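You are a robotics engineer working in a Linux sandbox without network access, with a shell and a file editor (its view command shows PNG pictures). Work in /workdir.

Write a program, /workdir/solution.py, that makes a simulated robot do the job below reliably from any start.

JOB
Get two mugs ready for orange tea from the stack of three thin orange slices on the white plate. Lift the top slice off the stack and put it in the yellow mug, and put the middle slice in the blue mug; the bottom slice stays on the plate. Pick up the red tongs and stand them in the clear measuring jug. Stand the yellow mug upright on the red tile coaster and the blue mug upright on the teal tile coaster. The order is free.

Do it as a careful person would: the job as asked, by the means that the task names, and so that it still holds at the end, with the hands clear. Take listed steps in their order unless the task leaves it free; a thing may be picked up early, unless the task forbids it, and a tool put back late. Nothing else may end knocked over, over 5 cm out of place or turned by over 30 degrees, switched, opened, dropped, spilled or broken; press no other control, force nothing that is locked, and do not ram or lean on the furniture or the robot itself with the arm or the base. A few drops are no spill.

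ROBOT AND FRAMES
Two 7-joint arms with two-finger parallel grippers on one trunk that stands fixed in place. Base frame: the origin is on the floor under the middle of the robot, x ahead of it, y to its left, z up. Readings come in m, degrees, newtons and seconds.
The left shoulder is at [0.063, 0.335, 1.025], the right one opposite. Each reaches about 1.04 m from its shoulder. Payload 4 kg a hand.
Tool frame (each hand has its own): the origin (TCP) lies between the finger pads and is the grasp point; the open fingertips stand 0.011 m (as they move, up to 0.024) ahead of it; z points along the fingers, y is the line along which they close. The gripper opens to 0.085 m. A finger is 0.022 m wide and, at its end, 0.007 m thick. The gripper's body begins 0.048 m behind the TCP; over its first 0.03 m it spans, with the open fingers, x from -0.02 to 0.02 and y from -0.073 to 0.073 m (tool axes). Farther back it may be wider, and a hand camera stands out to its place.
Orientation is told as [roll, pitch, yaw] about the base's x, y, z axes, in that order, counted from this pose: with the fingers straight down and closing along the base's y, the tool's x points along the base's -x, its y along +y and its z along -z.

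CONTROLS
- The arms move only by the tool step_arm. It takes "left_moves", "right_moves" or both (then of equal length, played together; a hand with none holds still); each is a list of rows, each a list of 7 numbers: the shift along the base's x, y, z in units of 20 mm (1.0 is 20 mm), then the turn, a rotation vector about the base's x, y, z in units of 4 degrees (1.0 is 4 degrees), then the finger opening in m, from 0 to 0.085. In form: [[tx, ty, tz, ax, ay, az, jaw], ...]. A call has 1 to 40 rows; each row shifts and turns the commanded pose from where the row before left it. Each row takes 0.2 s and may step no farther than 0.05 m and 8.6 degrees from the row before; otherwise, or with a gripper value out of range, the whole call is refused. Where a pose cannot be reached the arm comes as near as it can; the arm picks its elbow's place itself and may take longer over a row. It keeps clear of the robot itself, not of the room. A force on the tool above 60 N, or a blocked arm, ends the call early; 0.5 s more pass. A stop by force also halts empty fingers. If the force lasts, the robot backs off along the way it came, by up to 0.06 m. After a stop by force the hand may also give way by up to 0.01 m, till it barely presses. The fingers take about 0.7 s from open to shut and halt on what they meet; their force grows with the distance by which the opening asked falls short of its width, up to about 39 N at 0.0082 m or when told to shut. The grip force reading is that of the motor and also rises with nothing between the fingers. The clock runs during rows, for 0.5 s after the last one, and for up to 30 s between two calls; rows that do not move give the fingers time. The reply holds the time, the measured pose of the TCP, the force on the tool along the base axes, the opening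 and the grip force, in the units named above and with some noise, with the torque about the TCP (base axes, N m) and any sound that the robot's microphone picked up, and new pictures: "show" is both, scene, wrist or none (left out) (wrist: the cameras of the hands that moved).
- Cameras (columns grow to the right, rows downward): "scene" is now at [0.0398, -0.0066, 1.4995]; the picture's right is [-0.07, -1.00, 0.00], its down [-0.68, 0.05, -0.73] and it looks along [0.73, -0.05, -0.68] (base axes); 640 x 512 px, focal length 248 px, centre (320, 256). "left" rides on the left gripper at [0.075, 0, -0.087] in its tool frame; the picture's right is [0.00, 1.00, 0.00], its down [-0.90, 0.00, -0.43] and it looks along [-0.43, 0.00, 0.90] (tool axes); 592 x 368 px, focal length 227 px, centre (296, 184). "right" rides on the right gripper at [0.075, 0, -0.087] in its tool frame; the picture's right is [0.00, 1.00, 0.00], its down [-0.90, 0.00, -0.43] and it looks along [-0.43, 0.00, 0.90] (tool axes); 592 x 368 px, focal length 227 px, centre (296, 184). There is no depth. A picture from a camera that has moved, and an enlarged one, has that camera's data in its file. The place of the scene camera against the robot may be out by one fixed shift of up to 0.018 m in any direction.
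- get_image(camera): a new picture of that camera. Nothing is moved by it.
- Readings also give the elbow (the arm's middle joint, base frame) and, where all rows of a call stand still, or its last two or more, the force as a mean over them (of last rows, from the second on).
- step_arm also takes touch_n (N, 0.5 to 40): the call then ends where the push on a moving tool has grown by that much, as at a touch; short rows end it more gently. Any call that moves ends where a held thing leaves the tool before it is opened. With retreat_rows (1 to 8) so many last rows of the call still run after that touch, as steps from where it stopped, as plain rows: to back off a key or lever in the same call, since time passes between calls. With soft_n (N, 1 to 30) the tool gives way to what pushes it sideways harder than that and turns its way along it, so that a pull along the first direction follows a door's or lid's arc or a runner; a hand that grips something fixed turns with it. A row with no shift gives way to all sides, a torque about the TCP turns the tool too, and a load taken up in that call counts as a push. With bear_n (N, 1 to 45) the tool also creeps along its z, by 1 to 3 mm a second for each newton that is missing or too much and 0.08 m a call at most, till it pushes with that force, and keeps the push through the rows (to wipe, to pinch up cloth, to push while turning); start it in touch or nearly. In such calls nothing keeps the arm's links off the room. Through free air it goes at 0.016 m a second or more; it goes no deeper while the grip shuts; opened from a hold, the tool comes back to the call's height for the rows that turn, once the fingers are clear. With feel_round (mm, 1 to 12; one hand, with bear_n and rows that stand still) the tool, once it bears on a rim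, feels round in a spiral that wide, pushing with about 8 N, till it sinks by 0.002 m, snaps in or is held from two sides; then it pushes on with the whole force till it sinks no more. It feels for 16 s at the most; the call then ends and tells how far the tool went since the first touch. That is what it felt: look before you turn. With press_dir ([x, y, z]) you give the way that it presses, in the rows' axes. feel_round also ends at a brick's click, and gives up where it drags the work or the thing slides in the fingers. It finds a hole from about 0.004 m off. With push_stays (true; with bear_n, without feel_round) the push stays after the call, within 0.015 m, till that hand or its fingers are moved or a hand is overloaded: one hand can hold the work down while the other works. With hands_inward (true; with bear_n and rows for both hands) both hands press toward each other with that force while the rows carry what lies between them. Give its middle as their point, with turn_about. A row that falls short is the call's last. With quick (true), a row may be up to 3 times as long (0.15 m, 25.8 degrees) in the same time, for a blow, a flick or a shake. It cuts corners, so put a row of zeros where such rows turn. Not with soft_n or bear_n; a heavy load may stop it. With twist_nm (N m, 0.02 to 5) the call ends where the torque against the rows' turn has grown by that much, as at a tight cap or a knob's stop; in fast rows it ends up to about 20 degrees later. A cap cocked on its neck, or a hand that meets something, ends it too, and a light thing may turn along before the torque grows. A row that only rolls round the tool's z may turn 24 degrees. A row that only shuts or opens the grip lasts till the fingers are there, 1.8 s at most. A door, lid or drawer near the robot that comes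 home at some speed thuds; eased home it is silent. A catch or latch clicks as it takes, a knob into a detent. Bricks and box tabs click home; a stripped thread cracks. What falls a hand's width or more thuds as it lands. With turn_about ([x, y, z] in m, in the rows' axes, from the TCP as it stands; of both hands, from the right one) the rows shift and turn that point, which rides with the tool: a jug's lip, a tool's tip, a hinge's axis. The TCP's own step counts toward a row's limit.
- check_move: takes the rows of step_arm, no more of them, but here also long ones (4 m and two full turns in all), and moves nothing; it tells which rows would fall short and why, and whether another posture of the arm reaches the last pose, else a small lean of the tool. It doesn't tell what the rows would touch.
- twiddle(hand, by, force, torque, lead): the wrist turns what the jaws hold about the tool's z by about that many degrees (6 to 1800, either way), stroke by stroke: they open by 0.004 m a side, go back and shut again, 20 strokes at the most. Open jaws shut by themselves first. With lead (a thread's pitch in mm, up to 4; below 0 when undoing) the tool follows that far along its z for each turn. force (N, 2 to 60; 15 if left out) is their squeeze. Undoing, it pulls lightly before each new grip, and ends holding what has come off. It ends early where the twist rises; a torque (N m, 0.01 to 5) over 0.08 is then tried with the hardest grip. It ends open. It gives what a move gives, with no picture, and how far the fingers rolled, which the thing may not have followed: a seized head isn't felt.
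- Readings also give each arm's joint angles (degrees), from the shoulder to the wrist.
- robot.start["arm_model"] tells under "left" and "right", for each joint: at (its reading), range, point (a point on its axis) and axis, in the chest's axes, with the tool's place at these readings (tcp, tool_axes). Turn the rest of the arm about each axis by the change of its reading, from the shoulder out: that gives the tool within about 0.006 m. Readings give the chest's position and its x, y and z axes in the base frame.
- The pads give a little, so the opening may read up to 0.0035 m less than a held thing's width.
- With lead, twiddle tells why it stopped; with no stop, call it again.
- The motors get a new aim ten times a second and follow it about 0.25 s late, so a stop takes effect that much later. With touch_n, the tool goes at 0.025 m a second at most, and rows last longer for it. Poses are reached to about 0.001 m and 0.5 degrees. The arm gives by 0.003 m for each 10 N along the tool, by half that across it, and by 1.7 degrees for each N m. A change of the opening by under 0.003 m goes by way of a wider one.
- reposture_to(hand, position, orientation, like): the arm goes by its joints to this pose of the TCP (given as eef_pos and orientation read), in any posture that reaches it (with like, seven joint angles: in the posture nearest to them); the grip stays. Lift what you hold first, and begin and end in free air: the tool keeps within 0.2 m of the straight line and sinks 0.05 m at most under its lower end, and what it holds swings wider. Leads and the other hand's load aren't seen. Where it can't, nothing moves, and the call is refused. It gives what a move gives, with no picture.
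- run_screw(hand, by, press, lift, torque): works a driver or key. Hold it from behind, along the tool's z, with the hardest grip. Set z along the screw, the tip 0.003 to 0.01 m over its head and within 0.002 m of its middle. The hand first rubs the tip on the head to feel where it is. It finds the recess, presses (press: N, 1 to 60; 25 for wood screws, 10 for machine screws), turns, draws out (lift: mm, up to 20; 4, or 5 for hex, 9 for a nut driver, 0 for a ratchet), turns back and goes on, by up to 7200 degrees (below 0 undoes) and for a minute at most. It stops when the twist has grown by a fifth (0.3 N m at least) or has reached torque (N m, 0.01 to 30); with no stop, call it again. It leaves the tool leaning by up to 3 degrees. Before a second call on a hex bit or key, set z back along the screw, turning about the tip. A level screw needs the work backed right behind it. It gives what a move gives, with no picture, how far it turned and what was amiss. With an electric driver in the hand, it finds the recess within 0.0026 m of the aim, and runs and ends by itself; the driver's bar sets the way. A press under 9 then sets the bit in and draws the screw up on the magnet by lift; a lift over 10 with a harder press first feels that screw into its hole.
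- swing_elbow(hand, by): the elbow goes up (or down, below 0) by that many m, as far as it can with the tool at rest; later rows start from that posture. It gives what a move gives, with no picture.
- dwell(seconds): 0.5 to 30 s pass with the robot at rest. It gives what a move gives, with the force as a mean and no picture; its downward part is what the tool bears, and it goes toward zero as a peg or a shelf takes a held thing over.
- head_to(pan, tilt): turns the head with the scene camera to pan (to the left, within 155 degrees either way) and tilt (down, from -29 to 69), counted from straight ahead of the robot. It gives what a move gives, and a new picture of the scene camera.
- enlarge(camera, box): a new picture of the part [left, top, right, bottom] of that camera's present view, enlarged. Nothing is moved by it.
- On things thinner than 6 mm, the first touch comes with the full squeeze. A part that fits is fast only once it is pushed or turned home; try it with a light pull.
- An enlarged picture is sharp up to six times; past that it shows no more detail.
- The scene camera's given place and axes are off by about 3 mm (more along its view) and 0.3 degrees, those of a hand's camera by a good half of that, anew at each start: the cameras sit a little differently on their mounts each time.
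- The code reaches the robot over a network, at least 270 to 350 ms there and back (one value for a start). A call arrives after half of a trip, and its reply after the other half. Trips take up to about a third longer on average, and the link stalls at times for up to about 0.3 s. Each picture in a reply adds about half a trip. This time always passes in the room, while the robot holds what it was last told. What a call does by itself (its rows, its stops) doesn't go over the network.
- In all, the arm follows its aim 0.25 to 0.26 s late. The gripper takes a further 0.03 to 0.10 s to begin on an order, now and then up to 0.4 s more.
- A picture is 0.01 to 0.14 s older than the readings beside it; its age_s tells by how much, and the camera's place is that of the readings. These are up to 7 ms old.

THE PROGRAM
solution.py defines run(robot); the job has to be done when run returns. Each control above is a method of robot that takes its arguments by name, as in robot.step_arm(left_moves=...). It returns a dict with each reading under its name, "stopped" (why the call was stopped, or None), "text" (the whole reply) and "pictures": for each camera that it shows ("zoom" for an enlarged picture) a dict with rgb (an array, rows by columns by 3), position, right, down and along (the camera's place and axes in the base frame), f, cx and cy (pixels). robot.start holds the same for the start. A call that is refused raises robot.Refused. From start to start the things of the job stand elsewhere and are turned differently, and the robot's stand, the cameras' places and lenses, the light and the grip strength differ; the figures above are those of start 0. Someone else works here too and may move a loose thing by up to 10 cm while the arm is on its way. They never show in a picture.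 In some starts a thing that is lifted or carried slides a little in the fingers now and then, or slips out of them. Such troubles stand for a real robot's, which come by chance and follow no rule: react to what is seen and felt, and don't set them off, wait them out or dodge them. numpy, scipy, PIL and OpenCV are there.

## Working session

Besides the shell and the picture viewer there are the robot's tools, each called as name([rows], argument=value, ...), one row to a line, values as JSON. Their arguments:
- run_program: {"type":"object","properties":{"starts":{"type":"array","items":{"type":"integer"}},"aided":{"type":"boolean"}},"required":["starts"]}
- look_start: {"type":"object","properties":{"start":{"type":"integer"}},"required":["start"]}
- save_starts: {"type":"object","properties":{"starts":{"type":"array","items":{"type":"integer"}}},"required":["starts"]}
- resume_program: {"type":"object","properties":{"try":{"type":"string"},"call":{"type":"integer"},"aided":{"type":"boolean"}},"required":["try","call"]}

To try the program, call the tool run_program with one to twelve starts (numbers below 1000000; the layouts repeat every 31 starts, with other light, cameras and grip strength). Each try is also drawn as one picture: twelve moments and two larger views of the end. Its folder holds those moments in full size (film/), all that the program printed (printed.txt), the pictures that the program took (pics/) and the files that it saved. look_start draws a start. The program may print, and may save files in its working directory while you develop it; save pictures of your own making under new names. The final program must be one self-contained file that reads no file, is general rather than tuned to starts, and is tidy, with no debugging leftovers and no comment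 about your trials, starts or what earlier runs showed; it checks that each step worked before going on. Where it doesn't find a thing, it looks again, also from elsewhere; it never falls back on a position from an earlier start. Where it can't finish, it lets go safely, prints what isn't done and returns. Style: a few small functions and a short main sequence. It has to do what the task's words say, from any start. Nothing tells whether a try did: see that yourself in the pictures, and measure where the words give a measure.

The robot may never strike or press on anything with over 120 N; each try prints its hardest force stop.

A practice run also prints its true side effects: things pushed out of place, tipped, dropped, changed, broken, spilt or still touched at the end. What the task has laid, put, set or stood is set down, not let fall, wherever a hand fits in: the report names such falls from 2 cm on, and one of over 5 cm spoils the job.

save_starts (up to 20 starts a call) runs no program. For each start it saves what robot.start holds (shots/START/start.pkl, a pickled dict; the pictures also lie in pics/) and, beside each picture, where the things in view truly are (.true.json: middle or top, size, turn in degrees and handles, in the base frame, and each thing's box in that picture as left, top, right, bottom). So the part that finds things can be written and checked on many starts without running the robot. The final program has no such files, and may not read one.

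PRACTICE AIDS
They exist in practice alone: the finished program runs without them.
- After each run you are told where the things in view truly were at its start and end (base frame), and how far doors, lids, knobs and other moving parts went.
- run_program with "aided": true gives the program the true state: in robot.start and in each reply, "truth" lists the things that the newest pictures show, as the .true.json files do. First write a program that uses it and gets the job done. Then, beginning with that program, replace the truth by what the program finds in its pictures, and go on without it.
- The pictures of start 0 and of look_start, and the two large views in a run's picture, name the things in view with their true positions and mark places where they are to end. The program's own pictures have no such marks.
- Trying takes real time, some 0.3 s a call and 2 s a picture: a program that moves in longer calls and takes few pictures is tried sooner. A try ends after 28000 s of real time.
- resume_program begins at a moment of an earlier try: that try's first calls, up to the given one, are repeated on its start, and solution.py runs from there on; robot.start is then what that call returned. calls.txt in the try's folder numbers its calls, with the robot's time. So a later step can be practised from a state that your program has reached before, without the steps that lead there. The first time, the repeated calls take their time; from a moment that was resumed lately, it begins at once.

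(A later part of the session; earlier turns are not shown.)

```bash
cd /workdir && wc -l src/*.py && cat mk.sh && cat src/p0_head.py
```

```text
   84 src/dev.py
  213 src/p0_head.py
  344 src/p1_vision.py
  176 src/p2_arm.py
  505 src/p3_job.py
 1322 total
#!/bin/sh
cat src/p0_head.py src/p1_vision.py src/p2_arm.py src/p3_job.py > core.py
if [ "$1" = dev ]; then cat core.py src/dev.py > solution.py; elif [ "$1" = final ]; then cp core.py solution.py; fi
"""Orange tea: a slice into each mug, the mugs onto their coasters, the tongs into the jug."""
from contextlib import suppress
from copy import copy
from dataclasses import dataclass, replace
from itertools import product

import cv2
import numpy as np
from scipy.ndimage import map_coordinates
from scipy.optimize import minimize
from scipy.spatial.transform import Rotation

# Sizes in m. Heights of things are counted from the counter top.
COUNTER = 0.875
WORK_MIDDLE, WORK_HALF = np.array([0.73, 0.0]), np.array([0.36, 0.72])
MUG_RADIUS, MUG_HEIGHT = 0.039, 0.090
JUG_RADIUS, JUG_HEIGHT, JUG_FLOOR = 0.0585, 0.145, 0.007
SLICE_RADIUS, SLICE_THICK = 0.030, 0.008
PLATE_RADIUS, PLATE_HEIGHT, PLATE_FLOOR = 0.110, 0.017, 0.005
TILE_HALF, TILE_HEIGHT = 0.044, 0.008
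TRAY_LENGTH, TRAY_WIDTH = 0.39, 0.21
TONGS_HINGE, TONGS_TIP, TONGS_AXIS = -0.147, 0.132, 0.012
UPPER_ARM, FOREARM, HAND, OPEN = 0.4209, 0.3146, 0.3096, 0.085
CAMERA = np.array([0.075, 0.0, -0.087])  # the hand camera's place in the tool's axes
AHEAD, LEFT, UP = np.eye(3)
BARRED = 100.0  # the cost of a pose that touches something or is out of reach


class Trouble(Exception):
    """A step cannot go on as planned."""


@dataclass
class Thing:
    """Something found: its place, its turn in degrees, and how well it matched."""
    at: np.ndarray
    turn: float = 0.0
    match: float = 0.0


# ---------------------------------------------------------------- geometry; all of it takes arrays of cases

def heading(degrees):
    """Level unit vectors that point at these angles."""
    angle = np.radians(degrees)
    return np.stack([np.cos(angle), np.sin(angle), np.zeros_like(angle)], -1)


def bearing(vector):
    return np.degrees(np.arctan2(vector[..., 1], vector[..., 0]))


def apart(a, b):
    """Distance seen from above."""
    return np.hypot(a[..., 0] - b[..., 0], a[..., 1] - b[..., 1])


def ramp(value, low, high):
    return np.clip((value - low) / (high - low), 0, 1)


def unit(vector):
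    return vector / (np.linalg.norm(vector, axis=-1, keepdims=True) + 1e-12)


def cases(*options):
    """Every combination of the options, as one array for each."""
    return np.array(list(product(*options)), float).T


def turned(axis, degrees):
    vector = axis * np.asarray(degrees)[..., None]
    return Rotation.from_rotvec(vector.reshape(-1, 3), degrees=True).as_matrix().reshape(vector.shape + (3,))


def turn_between(start, goal):
    """The rotation vectors, in degrees, that lead from one pose to another."""
    change = goal[..., :3, :3] @ np.swapaxes(start[..., :3, :3], -1, -2)
    return Rotation.from_matrix(change.reshape(-1, 3, 3)).as_rotvec(degrees=True).reshape(change.shape[:-1])


def angle_between(start, goal):
    return np.linalg.norm(turn_between(start, goal), axis=-1)


def aimed(azimuth, tilt):
    """The hand tilted from straight down toward the azimuth, its camera on the upper side."""
    return turned(UP, azimuth) @ turned(-LEFT, tilt) @ np.diag([1.0, -1.0, -1.0])


def pose(position, rotation):
    matrix = np.zeros(np.broadcast_shapes(np.shape(position)[:-1], rotation.shape[:-2]) + (4, 4))
    matrix[..., :3, :3], matrix[..., :3, 3], matrix[..., 3, 3] = rotation, position, 1
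    return matrix


def spot(poses):
    return poses[..., :3, 3]


def shifted(poses, offset):
    return pose(spot(poses) + offset, poses[..., :3, :3])


def raised(poses, height):
    return shifted(poses, np.multiply.outer(height, UP))


def aloft(poses):
    """The poses raised till the hand is above all loose things."""
    return raised(poses, (COUNTER + JUG_HEIGHT + 0.04 - spot(poses)[..., 2]).clip(0))


def backed(poses, distance):
    return shifted(poses, -np.asarray(distance)[..., None] * poses[..., :3, 2])


def blend(start, goal, share):
    position = spot(start) + np.asarray(share)[..., None] * (spot(goal) - spot(start))
    return pose(position, turned(turn_between(start, goal), share) @ start[..., :3, :3])


def track(stops, step):
    """Poses from the first stop through the others, at most this far and 7 degrees apart, with a rest at the end."""
    parts = [stops[0][None]]
    for start, goal in zip(stops, stops[1:]):
        length = max(np.linalg.norm(spot(goal) - spot(start)) / step, angle_between(start, goal) / 7)
        parts.append(blend(start, goal, np.linspace(0, 1, int(np.ceil(length - 0.01)) + 1)[1:]))
    return np.concatenate(parts + [stops[-1][None]])


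def rows_through(poses, jaws):
    """The rows of step_arm that lead from the first pose through the others."""
    turns = turn_between(poses[:-1], poses[1:])
    return np.c_[np.diff(spot(poses), axis=0) / 0.02, turns / 4, np.broadcast_to(jaws, len(turns))]


def carried(poses, points):
    """Points that are given in the axes of these poses, in the axes that the poses are given in."""
    return points[..., :3] @ np.swapaxes(poses[..., :3, :3], -1, -2) + spot(poses)[..., None, :]


# ---------------------------------------------------------------- shapes

def ring(radius, height, ball):
    """A ring of balls (x, y, z, radius) that reaches out to this radius."""
    return np.c_[heading(np.arange(0, 360, 36)) * (radius - ball) + height * UP, np.full(10, ball)]


def tongs_half_gap(along):
    """Half the gap of the open tongs at this distance from their middle toward the tips."""
    return 0.0198 + 0.11 * along


def finger_reach(jaw):
    """How far the fingertips stand ahead of the TCP at this opening."""
    return 0.011 + 0.05715 * (np.sqrt(1 - (jaw / 2 / 0.05715 - 0.0958) ** 2) - 0.7627)


def hand_body(jaw):
    """The hand with its cameras and wrist, as balls in the tool's axes."""
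    tip, half = finger_reach(jaw), jaw / 2
    pairs = [(x, half + 0.0035, tip - 0.0035, 0.0035) for x in (-0.0075, 0.0075)]
    pairs += [(0, half + 0.002, tip - 0.018, 0.009), (0, half + 0.007, tip - 0.036, 0.012),
              (0, half + 0.014, tip - 0.062, 0.017), (0, 0.036 + 0.4 * half, -0.075, 0.02), (0, 0.016, -0.068, 0.02),
              (0.078, 0.012, -0.105, 0.026), (-0.044, 0.012, -0.095, 0.021), (0.055, 0.028, -0.165, 0.028)]
    wrist = [(0, 0, z, radius) for z, radius in ((-0.105, 0.042), (-0.15, 0.044), (-0.2, 0.048), (-0.255, 0.05))]
    return np.vstack([pairs, np.multiply(pairs, (1, -1, 1, 1)), wrist])


# Things as balls: the mug and the stack from the counter, the slice from its face, the tongs from their lower end.
MUG_WALL = np.vstack([ring(0.04, 0.084, 0.006), ring(0.04, 0.055, 0.01), ring(0.04, 0.028, 0.01), ring(0.03, 0.006, 0.006)])
MUG_BODY = np.vstack([MUG_WALL, [(0.066, 0, 0.07, 0.012), (0.066, 0, 0.045, 0.012)]])
SLICE_BODY = ring(SLICE_RADIUS, -SLICE_THICK / 2, SLICE_THICK / 2)
STACK_BODY = np.vstack([ring(SLICE_RADIUS + 0.002, PLATE_FLOOR + count * SLICE_THICK, 0.002) for count in (0, 3)])
TONGS_BODY = np.array([(-x, 0, 0, 0.012) for x in np.linspace(0.012, TONGS_TIP - TONGS_HINGE - 0.012, 14)])

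# Things in the way, as upright boxes with round corners, counted from the thing's place and along its turn:
# middle (x, y), half sides (x, y), rounding, bottom, top.
MUG_HANDLE = (0.058, 0, 0.013, 0, 0.007, 0.02, 0.084)
BOXES = {"mug": [(0, 0, 0, 0, 0.04, 0, MUG_HEIGHT), MUG_HANDLE], "handle": [MUG_HANDLE],
         "jug": [(0, 0, 0, 0, 0.06, 0, JUG_HEIGHT), (0.015, 0, 0.074, 0, 0.014, 0, JUG_HEIGHT)],
         "coaster": [(0, 0, TILE_HALF, TILE_HALF, 0, 0, TILE_HEIGHT)],
         "plate": [(0, 0, 0, 0, PLATE_RADIUS, 0, PLATE_HEIGHT)],
         "stack": [(0, 0, 0, 0, SLICE_RADIUS, -0.03, 0)], "slice": [(0, 0, 0, 0, SLICE_RADIUS, -0.03, 0)],
         "tongs": [(-0.075, 0, 0.06, 0, 0.018, 0, 0.024), (0.06, 0, 0.07, 0.03, 0.006, 0, 0.03)],
         "spine": [(0, 0, 0.135, 0, 0.003, 0, 0.026)],
         "stood": [(0, 0, 0, 0, 0.125, JUG_HEIGHT + 0.02, 0.28)],
         "tray": [(0, TRAY_WIDTH / 2, TRAY_LENGTH / 2, TRAY_WIDTH / 2, 0, 0, 0.07),
                  (-0.08, TRAY_WIDTH / 2, 0.095, 0.08, 0, 0, 0.2), (0.1, TRAY_WIDTH / 2, 0, 0, 0.06, 0, 0.11)],
         "counter": [(0, 0, 0.4, 2, 0, -0.9, 0)]}


def boxes_of(things):
    """The things' boxes, as rows of x, y, cosine, sine, half x, half y, rounding, bottom, top."""
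    rows = []
    for name, thing in things.items():
        ahead, left = heading(thing.turn), heading(thing.turn + 90)
        for x, y, *sides, bottom, top in BOXES[name.split()[-1]]:
            middle = thing.at + x * ahead + y * left
            rows.append((*middle[:2], *ahead[:2], *sides, middle[2] + bottom, middle[2] + top))
    return np.array(rows, np.float32).reshape(-1, 9)


def gaps(points, boxes):
    """The distance of each point from each box."""
    x, y, cosine, sine, half_x, half_y, rounding, bottom, top = boxes.T
    points = points.astype(np.float32)
    dx, dy, z = points[..., :1] - x, points[..., 1:2] - y, points[..., 2:]
    beside = np.hypot((abs(cosine * dx + sine * dy) - half_x).clip(0), (abs(cosine * dy - sine * dx) - half_y).clip(0))
    return np.hypot((beside - rounding).clip(0), np.maximum(z - top, bottom - z).clip(0))
```

```bash
cd /workdir && cat src/p1_vision.py
```

```text
# ---------------------------------------------------------------- pictures

class View:
    """A picture with its colour maps. `free` is 1 where nothing known hides the counter and what is on it."""

    def __init__(self, picture, shift=0.0, cast=None):
        self.eye, self.focal = np.array(picture["position"]) + shift, picture["f"]
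        self.centre = np.array([picture["cx"], picture["cy"]]) - 0.5
        lens = np.c_[np.eye(3, 2) * self.focal, np.append(self.centre, 1)]
        self.matrix = lens @ np.array([picture[axis] for axis in ("right", "down", "along")])
        self.log = np.log(cv2.GaussianBlur(picture["rgb"].astype(np.float32), (0, 0), 0.6) + 8)
        self.light = self.log.mean(2)
        self.free = np.ones_like(self.light)
        chroma = self.log[..., :2] - self.log[..., 1:]
        self.cast = self.counter_value(chroma) if cast is None else cast
        a, b = np.moveaxis(chroma - self.cast, 2, 0)
        warm, orange = ramp(b - a, 0.05, 0.2) * ramp(b, 0.1, 0.25), ramp(a - 0.1 * b, 0.065, 0.135)
        self.colour = {"red": ramp(a - 0.4 * b, 0.17, 0.38), "teal": ramp(b - a, 0.12, 0.3) * ramp(-a, 0.2, 0.35),
                       "blue": ramp(-a - b, 0.4, 0.65) * ramp(a - b, -0.2, -0.1),
                       "yellow": warm * (1 - orange), "orange": warm * orange, "ruddy": a + b}

    def counter_value(self, image):
        """The image's usual value on the bare counter; colours are taken against the counter's hue."""
        patch = (0, WORK_MIDDLE, WORK_HALF - (0.1, 0.3), 0.01)
        brown = self.overhead(self.log[..., 0] - self.log[..., 2], *patch) > 0.15
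        return np.median(self.overhead(image, *patch)[brown], 0)

    def pixels(self, points):
        ray = (points - self.eye) @ self.matrix.T
        return ray[..., :2] / np.maximum(ray[..., 2:], 1e-3)

    def sample(self, image, points):
        """The image's values where these points of the room appear, 0 outside of it."""
        u, v = np.moveaxis(self.pixels(points), -1, 0)
        return map_coordinates(image, [v, u], order=1)

    def overhead(self, image, height, middle, half, step, border=cv2.BORDER_CONSTANT):
        """The image laid onto a level plane: rows run along x, columns along y."""
        corner = np.append(middle[:2] - half, COUNTER + height)
        warp = self.matrix @ np.column_stack([(0, step, 0), (step, 0, 0), corner - self.eye])
        rows, columns = np.rint(2 * np.broadcast_to(half, 2) / step).astype(int) + 1
        return cv2.warpPerspective(image, warp, (columns, rows), borderMode=border,
                                   flags=cv2.INTER_LINEAR | cv2.WARP_INVERSE_MAP)

    def masked(self, outlines):
        view = copy(self)
        view.free = self.free.copy()
        for outline in outlines:
            cv2.fillPoly(view.free, [np.rint(outline).astype(np.int32)], 0.0)
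        return view

    def past_fingers(self, jaw):
        """This view of a hand camera with its own fingers left out."""
        finger = np.array([(-0.4, 1.2), (-0.4, 0.56), (-0.02, 0.56), (-0.02, 0.06), (0.13, 0.06), (0.33, 0.3),
                           (0.62, 0.38), (1.7, 1.2)]) + (4 * jaw, 0)
        return self.masked(finger * (side, 1) * self.focal + self.centre for side in (1, -1))

    def without(self, *bodies):
        """This view with what these bodies hide left out. A body is a pose and its balls."""
        spokes = 1.4 * np.vstack([np.eye(3), -np.eye(3)])
        clouds = [carried(frame, balls)[:, None] + balls[:, 3, None, None] * spokes for frame, balls in bodies if len(balls)]
        return self.masked(cv2.convexHull(np.float32(self.pixels(cloud.reshape(-1, 3)).clip(-2000, 2000))) for cloud in clouds)

    def beside_mugs(self, feet):
        return self.without(*[(pose(foot, np.eye(3)), MUG_WALL) for foot in feet])

    def sharpened(self):
        """This view with only its thin lines and edges left, and not its patches of light."""
        view = copy(self)
        view.log = self.log - cv2.GaussianBlur(self.log, (0, 0), 1.2)
        return view

    def tint(self, colour):
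        return self.colour[colour] * self.free

    def along_edges(self, lines):
        """How well each straight row of points runs along an edge of the picture, from -1 (across) to 1."""
        cosine, sine = edge_angles(self.log, 1, self.free, 0.04)
        du, dv = np.moveaxis(self.pixels(lines[..., -1:, :]) - self.pixels(lines[..., :1, :]), -1, 0)
        twice = 2 * np.arctan2(du, dv)
        return -(self.sample(cosine, lines) * np.cos(twice) + self.sample(sine, lines) * np.sin(twice)).mean(-1)


def edge_angles(image, gain, free, faint):
    """Cosine and sine of twice the angle across the image's edges, from down to right; small where they are faint."""
    down, right = (cv2.Sobel(image, -1, *order, scale=gain / 8) for order in ((0, 1), (1, 0)))
    dd, rr, dr = (cv2.transform(square, np.ones((1, 3))) for square in (down * down, right * right, down * right))
    scale = free / (dd + rr + faint ** 2)
    return (dd - rr) * scale, 2 * dr * scale


@dataclass
class Search:
    """A grid of places on the counter; its methods rate all of them at once."""
    middle: np.ndarray
    half: np.ndarray
    step: float
    reach: float = 0.075  # how far round a place its rating looks

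    def __post_init__(self):
        self.pad = int(self.reach / self.step)

    def flat(self, view, image, height, border=cv2.BORDER_CONSTANT):
        return view.overhead(image, height, self.middle, self.half + self.pad * self.step, self.step, border)

    def cells(self, reach):
        n = int(reach / self.step) + 1
        return np.mgrid[-n:n + 1, -n:n + 1] * self.step

    def within(self, distance, limit):
        return ramp(limit - distance, -self.step, self.step)

    def band(self, inner, outer):
        """A ring-shaped weight that sums to 1."""
        radius = np.hypot(*self.cells(outer))
        weight = self.within(radius, outer) - self.within(radius, inner)
        return weight / weight.sum()

    def correlate(self, image, kernel):
        full = cv2.filter2D(np.float32(image), cv2.CV_32F, kernel, borderType=cv2.BORDER_CONSTANT)
        return full[self.pad:-self.pad, self.pad:-self.pad]

    def share(self, view, colour, height, inner, outer):
        """How much of a ring at this height has the colour."""
        return self.correlate(self.flat(view, view.tint(colour), height), self.band(inner, outer))

    def verdict(self, views, colour, height):
        """A map of this height: 1 where the views show the colour, -1 where they show another, 0 where it is hidden."""
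        seen = sum(self.flat(view, view.free, height) for view in views)
        return (2 * sum(self.flat(view, view.tint(colour), height) for view in views) - seen) / seen.clip(1)

    def circle(self, view, height, inner, outer, faint):
        """How much of a ring at this height lies on edges that run along it."""
        pixel = np.linalg.norm(view.eye - np.append(self.middle[:2], COUNTER + height)) / view.focal
        flat = self.flat(view, cv2.GaussianBlur(view.log, (0, 0), 0.4 * self.step / pixel), height, cv2.BORDER_REPLICATE)
        cosine, sine = edge_angles(flat, max(pixel / self.step, 1), self.flat(view, view.free, height), faint)
        weight, (x, y) = self.band(inner, outer), self.cells(outer)
        twice = 2 * np.arctan2(y, x)
        return (self.correlate(cosine, weight * np.cos(twice)) + self.correlate(sine, weight * np.sin(twice))).clip(0)

    def off(self, boxes, distance):
        """True at the places that are at least this far from all the boxes."""
        x, y = (m + np.arange(np.rint(2 * h / self.step) + 1) * self.step - h
                for m, h in zip(self.middle, np.broadcast_to(self.half, 2)))
        return (gaps(np.stack(np.broadcast_arrays(x[:, None], y, COUNTER), -1), boxes) >= distance).all(-1)

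    def best(self, rating, turn=0.0):
        cell = np.unravel_index(np.argmax(rating), rating.shape)
        place = self.middle[:2] - self.half + np.array(cell) * self.step
        return Thing(np.append(place, COUNTER), turn, float(rating[cell]))

    def best_turned(self, image, kernel, turns):
        """The best place and turn for a kernel that is given as a function of the turn."""
        return max((self.best(self.correlate(image, kernel(turn)), turn) for turn in turns), key=lambda t: t.match)

    def turned(self, reach, turn):
        """The cells of a kernel in the axes of a turned thing."""
        (x, y), (c, s, _) = self.cells(reach), heading(turn)
        return c * x + s * y, c * y - s * x


def search_area(near, within, step):
    return Search(WORK_MIDDLE, WORK_HALF, step) if near is None else Search(near, within, step)


def locate(rate, near, within):
    """The best place for a rating, anywhere or near a point: first coarsely, then finely."""
    coarse = search_area(near, within, 0.0025 if near is None else 0.002)
    fine = Search(coarse.best(rate(coarse)).at, 0.004, 0.0005)
    return fine.best(rate(fine))


def camera_shift(views, tools):
    """How far a hand camera sits from its given place (tool axes), told by the lit sides of the open pads."""
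    y0, y1, z0, z1 = 0.0435, 0.0495, -0.0259, 0.0086
    edges = [(y, z, dy, 0) for y, dy in ((y0, 1), (y1, -1)) for z in np.linspace(z0, z1, 12)[1:-1]]
    edges += [(y, z, 0, dz) for z, dz in ((z0, 1), (z1, -1)) for y in np.linspace(y0, y1, 7)[1:-1]]
    points = np.array([(0.011, side * y, z) for y, z, _, _ in edges for side in (1, -1)])
    inward = np.array([(0, side * dy, dz) for _, _, dy, dz in edges for side in (1, -1)]) * 0.0008
    shift = np.zeros(3)
    for step, count in ((0.001, 7), (0.00025, 5)):
        shifts = shift + step * np.array(list(product(range(-count, count + 1), repeat=3)))
        contrast = 0
        for view, tool in zip(views, tools):
            inside, outside = (view.sample(view.light, (points + s - shifts[:, None]) @ tool[:3, :3].T + tool[:3, 3])
                               for s in (inward, -inward))
            contrast += np.tanh(2 * (inside - outside)).mean(1)
        shift = shifts[np.argmax(contrast)]
    return shift


# ---------------------------------------------------------------- finding the things

def find_mug(views, colour, near, within, foot=0.0):
    """An upright mug: a round rim above a wall of its colour. Its turn is the handle's direction."""
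    def rate(search):
        def in_view(view):
            rim = search.circle(view, foot + MUG_HEIGHT, 0.0362, 0.0402, 0.12)
            wall = np.max([search.share(view, colour, foot + h, 0.036, 0.040) for h in (0.05, 0.089)], 0)
            inside = search.share(view, colour, foot + MUG_HEIGHT, 0.026, 0.033)
            return rim * ramp(wall - 0.7 * inside, 0.02, 0.25)
        return np.max([in_view(view) for view in views], 0)

    mug = locate(rate, near, within)
    mug.at = mug.at + foot * UP
    turns = np.arange(-180, 180, 4.0)
    handle = np.array([(0.050, 0.078), (0.060, 0.078), (0.069, 0.073), (0.073, 0.064),
                       (0.073, 0.052), (0.070, 0.040), (0.062, 0.032), (0.052, 0.028)])
    points = mug.at + heading(turns)[:, None] * handle[:, :1] + handle[:, 1:] * UP
    votes = sum(view.sample((view.colour[colour] - 0.12) * view.beside_mugs([mug.at]).free, points).sum(1) for view in views)
    mug.turn = turns[np.argmax(votes + np.roll(votes, 1) + np.roll(votes, -1))]
    return mug


def find_coaster(views, colour, near, within):
    """A square of this colour round a white ring. Its match is that of the part that is not hidden."""
    def fit(search, turns):
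        def tile(turn):
            x, y = search.turned(1.42 * TILE_HALF, turn)
            weight = search.within(np.maximum(abs(x), abs(y)), TILE_HALF) - search.within(np.hypot(x, y), 0.027)
            return weight / weight.sum()

        verdict = search.verdict(views, colour, TILE_HEIGHT)
        best = search.best_turned(verdict, tile, turns)
        return replace(best, match=best.match / max(search.correlate(verdict != 0, tile(best.turn)).max(), 0.25))

    rough = fit(search_area(near, within, 0.003), np.arange(0, 90, 7.5))
    return fit(Search(rough.at, 0.006, 0.001), rough.turn + np.arange(-6, 7, 2))


def find_jug(views, taken, near, within):
    """The clear jug: its faint rim above the ring of its base. Its turn is the handle's direction."""
    def rate(search):
        both = sum(search.circle(view, JUG_HEIGHT, JUG_RADIUS - 0.002, JUG_RADIUS + 0.002, 0.015)
                   * search.circle(view, 0.004, 0.039, 0.049, 0.015) for view in sharp)
        return np.sqrt(both) * search.off(taken, 0.035)

    sharp = [view.sharpened() for view in views]
    jug = locate(rate, near, within)
    handle = [((0.064, 0.010, 0.126), (0.086, 0.010, 0.126), 2), ((0.091, 0.008, 0.115), (0.089, 0.008, 0.03), 1)]
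    spout = [((-0.052, 0.028, 0.145), (-0.069, 0.007, 0.145), 1), ((-0.058, 0.004, 0.145), (-0.055, 0.02, 0.145), -0.5)]
    turns = np.arange(-180, 180, 3.0)
    frames = pose(jug.at, turned(UP, turns))
    lines = np.array([carried(frames, np.linspace(start, end, 12) * (1, side, 1))
                      for start, end, _ in handle + spout for side in (1, -1)])
    votes = np.repeat([weight for *_, weight in handle + spout], 2) @ sum(view.along_edges(lines) for view in views)
    jug.turn = turns[np.argmax(votes + np.roll(votes, 1) + np.roll(votes, -1))]
    return jug


def find_tongs(views, near, within):
    """The tongs lying open: two thin red arms that meet. Their turn points from the hinge to the tips."""
    along = np.r_[np.arange(-0.112, 0.033, 0.004), np.arange(0.038, 0.078, 0.008), np.arange(0.08, 0.13, 0.004)]
    red = np.where((along < 0.034) | (along > 0.079), 1.0, -0.5)
    marks = [(s, side * (tongs_half_gap(s) + out), weight * share) for s, weight in zip(along, red)
             for side in (1, -1) for out, share in ((0, 1), (0.017, -0.8 * (weight > 0)))]
    marks += [(s, 0, 2.0) for s in (-0.14, -0.133, -0.126)] + [(s, 0, -1.5) for s in np.arange(0.03, 0.13, 0.008)]
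    marks = np.array(marks)
    weights, height = marks[:, 2] / marks[:, 2].clip(0).sum(), TONGS_AXIS
    search = search_area(near, within, 0.004)
    soft = [cv2.GaussianBlur(view.tint("red"), (0, 0), 1.0) for view in views]

    def outline(turn):
        return marks[:, :1] * heading(turn) + marks[:, 1:2] * heading(turn + 90)

    def kernel(turn):
        cells = np.zeros((81, 81), np.float32)
        np.add.at(cells, tuple((40 + np.rint(outline(turn)[:, :2] / search.step).astype(int)).T), weights)
        return cells

    def misfit(change):
        points = rough.at + (change[0], change[1], height) + outline(rough.turn + 500 * change[2])
        return -np.max([view.sample(image, points) for view, image in zip(views, soft)], 0) @ weights

    redness = np.max([search.flat(view, image, height) for view, image in zip(views, soft)], 0)
    rough = search.best_turned(cv2.GaussianBlur(redness, (0, 0), 0.7), kernel, np.arange(-180, 180, 3.0))
    fit = minimize(misfit, np.zeros(3), method="Nelder-Mead",
                   options={"initial_simplex": 0.003 * np.eye(4, 3), "xatol": 1e-4, "fatol": 1e-3})
    return Thing(rough.at + (fit.x[0], fit.x[1], 0), rough.turn + 500 * fit.x[2], -fit.fun)


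def find_slices(views, top, taken, near, within):
    """The orange outline of a slice or stack that is about this high. Its place is the middle of its face."""
    def rate(search):
        verdict = search.verdict(views, "orange", (top + PLATE_FLOOR) / 2)
        around = search.correlate(verdict.clip(0), search.band(SLICE_RADIUS, SLICE_RADIUS + 0.01))
        return (search.correlate(verdict, search.band(-1, SLICE_RADIUS)) - around) * search.off(taken, 0.06)

    found = locate(rate, near, within)
    return replace(found, at=found.at + top * UP)


def find_plate(views, near, within):
    search = replace(search_area(near, within, 0.003), reach=PLATE_RADIUS + 0.01)
    return search.best(np.max([search.circle(view, PLATE_HEIGHT, PLATE_RADIUS - 0.003, PLATE_RADIUS + 0.001, 0.2)
                               for view in views], 0))


def find_tray(views):
    """The tray of bottles, by its dark right wall on the lighter counter. Its place is the middle of that wall."""
    search = Search(WORK_MIDDLE + (0, 0.3), np.array([0.1, 0.4]), 0.004, TRAY_LENGTH / 2 + 0.04)
    dark = [ramp(view.counter_value(view.light) - view.light, 0.45, 0.9) for view in views]
    darkness = sum(search.flat(view, (2 * image - 1) * view.free, 0) for view, image in zip(views, dark)).clip(-1, 1)
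    x, y = search.cells(TRAY_LENGTH / 2 + 0.03)
    wall = (abs(x) < TRAY_LENGTH / 2) & (y >= 0) & (y < 0.04)
    beside = (y > -0.03) & (y < 0.04) & ~wall
    return search.best(search.correlate(darkness, (wall / wall.sum() - beside / beside.sum()) / 2))


def find_stood_tongs(views, jug):
    """The tongs standing in the jug on either end: two red arms that rise from its floor and lean on its rim."""
    along = np.r_[np.arange(-0.13, 0.033, 0.008), np.arange(0.085, 0.13, 0.008)]
    arms = np.array([(s, side * tongs_half_gap(s), 0) for s in along for side in (1, -1)])
    soft = [cv2.GaussianBlur(view.tint("red"), (0, 0), 1.5) for view in views]

    def redness(end, x, y, toward, lean, spin):
        frames = pose(jug.at + np.stack([x, y, JUG_FLOOR + 0 * x], -1),
                      turned(heading(toward + 90), lean) @ turned(UP, spin) @ turned(LEFT, 90 * end))
        points = carried(frames, arms - (TONGS_TIP if end > 0 else TONGS_HINGE) * AHEAD)
        seen = sum(view.sample(view.free, points) for view in views)
        return (sum(view.sample(image, points) for view, image in zip(views, soft)) / np.maximum(seen, 1)).mean(-1)

    feet = np.arange(-0.036, 0.04, 0.012)
    ways = cases(feet, feet, range(0, 360, 10), range(12, 36, 4), range(0, 180, 30))
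    ways = ways[:, apart(ways[:2].T + np.tan(np.radians(ways[3, :, None])) * 0.138 * heading(ways[2])[:, :2], 0 * UP) < 0.06]
    return replace(jug, match=max(redness(end, *ways).max() for end in (1, -1)))


def disc(middle, radius):
    """Points that fill a level circle."""
    x, y = cases(*[np.linspace(-radius, radius, 41)] * 2)
    return (middle + np.c_[x, y, 0 * x])[np.hypot(x, y) <= radius]


def rim_match(view, mug):
    """How plainly the view shows this mug's rim at its place."""
    return Search(mug.at, 0.008, 0.001).circle(view, mug.at[2] - COUNTER + MUG_HEIGHT, 0.0362, 0.0402, 0.12).max()


def ruddiness(view, mug):
    """How warm the colour on this mug's floor is, seen from above."""
    return np.median(view.sample(view.colour["ruddy"], disc(mug.at + 0.014 * UP, 0.022)))
```

```bash
cd /workdir && cat src/p2_arm.py
```

```text
# ---------------------------------------------------------------- the arms

# Two poses of the left hand with their joint angles: out of the way, and ahead of the shoulder.
REST, REST_JOINTS = pose((0.5, 0.85, 1.22), aimed(50, 55)), [-50, 15, 0, 81, 0, 29, 0]
FRONT, FRONT_JOINTS = pose((0.46, 0.34, 1.25), aimed(0, 8)), [0, 10, 0, 59, 0, 103, 0]
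MIRROR = np.diag([1.0, -1.0, 1.0, 1.0])


def margins(centres, radii, boxes):
    """The room between some balls and each box: below 0 they touch, from 1 on there is plenty."""
    return ((gaps(centres, boxes) - radii[..., None]).min(-2) - 0.001) / 0.03


def cost_of(margin):
    """Grows as margins get small, and passes BARRED where one of them is used up."""
    return ((1 - margin.clip(max=1)) ** 2).sum(-1) + BARRED * (margin < 0).any(-1)


def fall_risk(places, boxes):
    """How bad it would be to lose a load at these places: high up, near the counter's edge or over something tall."""
    under = places * (1, 1, 0) + (COUNTER + 0.05) * UP
    edge = (abs(places[..., 0] - WORK_MIDDLE[0]) - 0.23).clip(0)
    return 1.5 * (places[..., 2] - COUNTER) + 30 * edge + 2.5 * ramp(-gaps(under, boxes), -0.04, 0).sum(-1)


def plain_ways(start, goal):
    """Ways with two stops between start and goal: over things, and round them."""
    level, pull = cases(np.arange(0.95, 1.36, 0.05), (0.0, 0.06, 0.14))
    over = [raised(pulled, (level - spot(pulled)[:, 2]).clip(0))
            for pulled in (backed(end, pull * (spot(end)[2] < level)) for end in (start, goal))]
    share, *aside = cases((0.0, 0.3), *[(-0.18, -0.11, -0.05, 0, 0.05, 0.11, 0.18)] * 2)
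    across = heading(bearing(spot(goal) - spot(start)) + 90)
    around = [shifted(blend(start, goal, s), a[:, None] * across) for s, a in zip((share, 1 - share), aside)]
    return np.stack(np.broadcast_arrays(start, *map(np.concatenate, zip(over, around)), goal), 1)


def varied(way, chance, count=120):
    """This way, and others with its inner stops shifted and turned."""
    shift, turn = chance.normal(size=(2, count, 4, 3)) * np.outer(np.linspace(0, 1, count), (0, 1, 1, 0))[..., None]
    return pose(spot(way) + 0.09 * shift, turned(turn, 25) @ way[:, :3, :3])


class Arm:
    """One arm with its hand camera. `aim` is the commanded pose, `load` what the hand holds (balls, tool axes)."""
    DOWN = np.diag([-1.0, 1.0, -1.0])  # the tool's axes at which its orientation reads zero

    def __init__(self, robot, side):
        self.robot, self.side, self.reading = robot, side, robot.start
        self.shoulder = np.array([0.063, 0.335 if side == "left" else -0.335, 1.025])
        self.rest, self.front = (p if side == "left" else MIRROR @ p @ MIRROR for p in (REST, FRONT))
        self.aim, self.jaw, self.load = self.measured(), OPEN, np.zeros((0, 4))
        self.cast = self.camera = None

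    def read(self, name):
        return self.reading[f"{self.side}_{name}"]

    def measured(self):
        turn = Rotation.from_euler("xyz", self.read("orientation"), degrees=True).as_matrix()
        return pose(self.read("eef_pos"), turn @ self.DOWN)

    def limits(self, poses):
        """Margins to the limits of reach and wrist, and points along the arm with its elbow up. A plumb upper arm
        and a straight wrist count as limits, since the arm swings wildly there."""
        fingers = poses[..., :3, 2]
        wrist = spot(poses) - HAND * fingers
        reach = np.linalg.norm(wrist - self.shoulder, axis=-1, keepdims=True)
        outward = unit(wrist - self.shoulder)
        hinge = unit(np.cross(UP, outward))
        along = ((UPPER_ARM ** 2 - FOREARM ** 2 + reach ** 2) / (2 * reach)).clip(max=UPPER_ARM)
        elbow = self.shoulder + along * outward + np.sqrt(UPPER_ARM ** 2 - along ** 2) * np.cross(outward, hinge)
        forearm = unit(wrist - elbow)
        bend_axis = unit(np.cross(forearm, fingers))

        def angle(start, end, axis):
            return np.degrees(np.arctan2((np.cross(start, end) * axis).sum(-1), (start * end).sum(-1)))
        bend, roll = angle(forearm, fingers, bend_axis), angle(bend_axis, -poses[..., :3, 1], fingers)
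        twist = (angle(hinge, bend_axis, forearm) + roll + 180) % 360 - 180
        twist = np.maximum(abs(twist), abs(roll) * (bend > 35))
        lean = ((elbow - self.shoulder) * np.cross(hinge, UP)).sum(-1)
        room = [(0.718 - reach[..., 0]) / 0.04, (apart(wrist, self.shoulder) - 0.1) / 0.08, lean.clip(0) / 0.08,
                (reach[..., 0] - 0.3) / 0.05, (113 - bend) / 15, *[bend / 40] * 4, (150 - twist) / 70]
        links = [wrist, (2 * wrist + elbow) / 3, (wrist + 2 * elbow) / 3, elbow, (2 * elbow + self.shoulder) / 3]
        return np.stack(room, -1), np.stack(links, -2)

    def leeway(self, poses, balls, boxes):
        """Margins to the arm's limits, and from the boxes to the arm and to these balls, which ride with the tool."""
        room, links = self.limits(poses)
        return room, np.minimum(margins(carried(poses, balls), balls[..., 3], boxes), margins(links, np.full(5, 0.06), boxes))

    def cost(self, poses, balls, boxes):
        return cost_of(np.concatenate(self.leeway(poses, balls, boxes), -1))

    def send(self, poses, jaws=None, **options):
        """Steps through the poses, one a row. Tells whether the arm was stopped or fell short."""
        rows = rows_through(np.concatenate([self.aim[None], poses]), self.jaw if jaws is None else jaws)
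        self.aim, self.jaw = poses[-1], rows[-1, -1]
        for first in range(0, len(rows), 40):
            self.reading = self.robot.step_arm(**{f"{self.side}_moves": rows[first:first + 40].tolist()}, **options)
            if self.reading["stopped"] or "out of reach" in self.reading["text"]:
                self.aim = self.measured()
                return True
        return False

    def move(self, *goals, step=0.015):
        if self.send(track([self.aim, *goals], step)[1:]):
            raise Trouble(f"the {self.side} arm fell short or was stopped: {self.reading['stopped']}")

    def feel(self, goal, force, step=0.003):
        """Goes slowly toward the goal, allowing for how far the arm stands off its aim. Tells whether it touched."""
        goal = shifted(goal, spot(self.aim) - spot(self.measured()))
        return self.send(track([self.aim, goal], step)[1:], touch_n=force)

    def grip(self, jaw):
        """Sets the opening and tells the width reached."""
        self.send(np.stack([self.aim] * 2), jaw)
        return self.read("width")

    def holds(self):
        return self.read("width") > 0.004 and self.read("gripper_force") > 1.5

    def way_costs(self, ways, boxes):
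        """The cost of each way, and whether it is free: well clear of all things, or as clear as one of its ends."""
        poses = blend(ways[:, :-1, None], ways[:, 1:, None], np.linspace(0, 1, 18)).reshape(len(ways), -1, 4, 4)
        lengths = np.linalg.norm(np.diff(spot(ways), axis=1), axis=-1)
        room, clear = self.leeway(poses, np.vstack([hand_body(self.jaw), self.load]), boxes)
        spare = np.concatenate([room, clear - 0.9], -1)
        lack = (spare[:, [0, -1]].min(1, keepdims=True).clip(max=0) - 0.1 - spare).clip(0).sum(-1)
        strain = cost_of(np.concatenate([room, clear], -1).clip(0)) + BARRED * (lack + (lack > 0))
        risk = fall_risk(spot(poses), boxes) if len(self.load) else 0
        return ((strain + risk + 0.1) * np.repeat(lengths + 0.1, 18, 1)).sum(1), ~lack.any(1)

    def route(self, goal, boxes):
        """The stops of the cheapest way to the goal. The way to rest is taken even if it is tight."""
        ways, chance = plain_ways(self.aim, goal), np.random.default_rng(0)
        for _ in range(8):
            costs, free = self.way_costs(ways, boxes)
            best = np.argmin(costs)
            if free[best]:
                return ways[best, 1:]
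            ways = varied(ways[best], chance)
        if goal is not self.rest:
            raise Trouble(f"the {self.side} arm finds no free way")
        return ways[0, 1:]

    def travel(self, goal, boxes):
        self.move(*self.route(goal, boxes), step=0.022 if len(self.load) else 0.04)

    def raise_elbow(self):
        with suppress(self.robot.Refused):
            self.reading = self.robot.swing_elbow(hand=self.side, by=0.2)

    def unwind(self, goal, joints):
        """Goes by the joints to this pose and posture, or else straight to the pose."""
        orientation = Rotation.from_matrix(goal[:3, :3] @ self.DOWN).as_euler("xyz", degrees=True)
        try:
            self.reading = self.robot.reposture_to(hand=self.side, position=spot(goal).tolist(),
                                                   orientation=orientation.tolist(), like=joints)
            self.aim = goal
        except self.robot.Refused:
            self.move(goal, step=0.04)

    def view(self, reading):
        """The hand camera's view in this reading. The first one also measures the camera's place and colour cast."""
        self.reading = reading
        picture, tool = reading["pictures"][self.side], self.measured()
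        if self.camera is None:
            first = View(picture)
            self.cast, self.camera = first.cast, camera_shift([first], [tool])
        return View(picture, tool[:3, :3] @ self.camera, self.cast).past_fingers(self.jaw)

    def look(self):
        if self.send(self.aim[None], show="wrist"):
            raise Trouble(f"the {self.side} arm was stopped: {self.reading['stopped']}")
        return self.view(self.reading).without((self.measured(), self.load))
```

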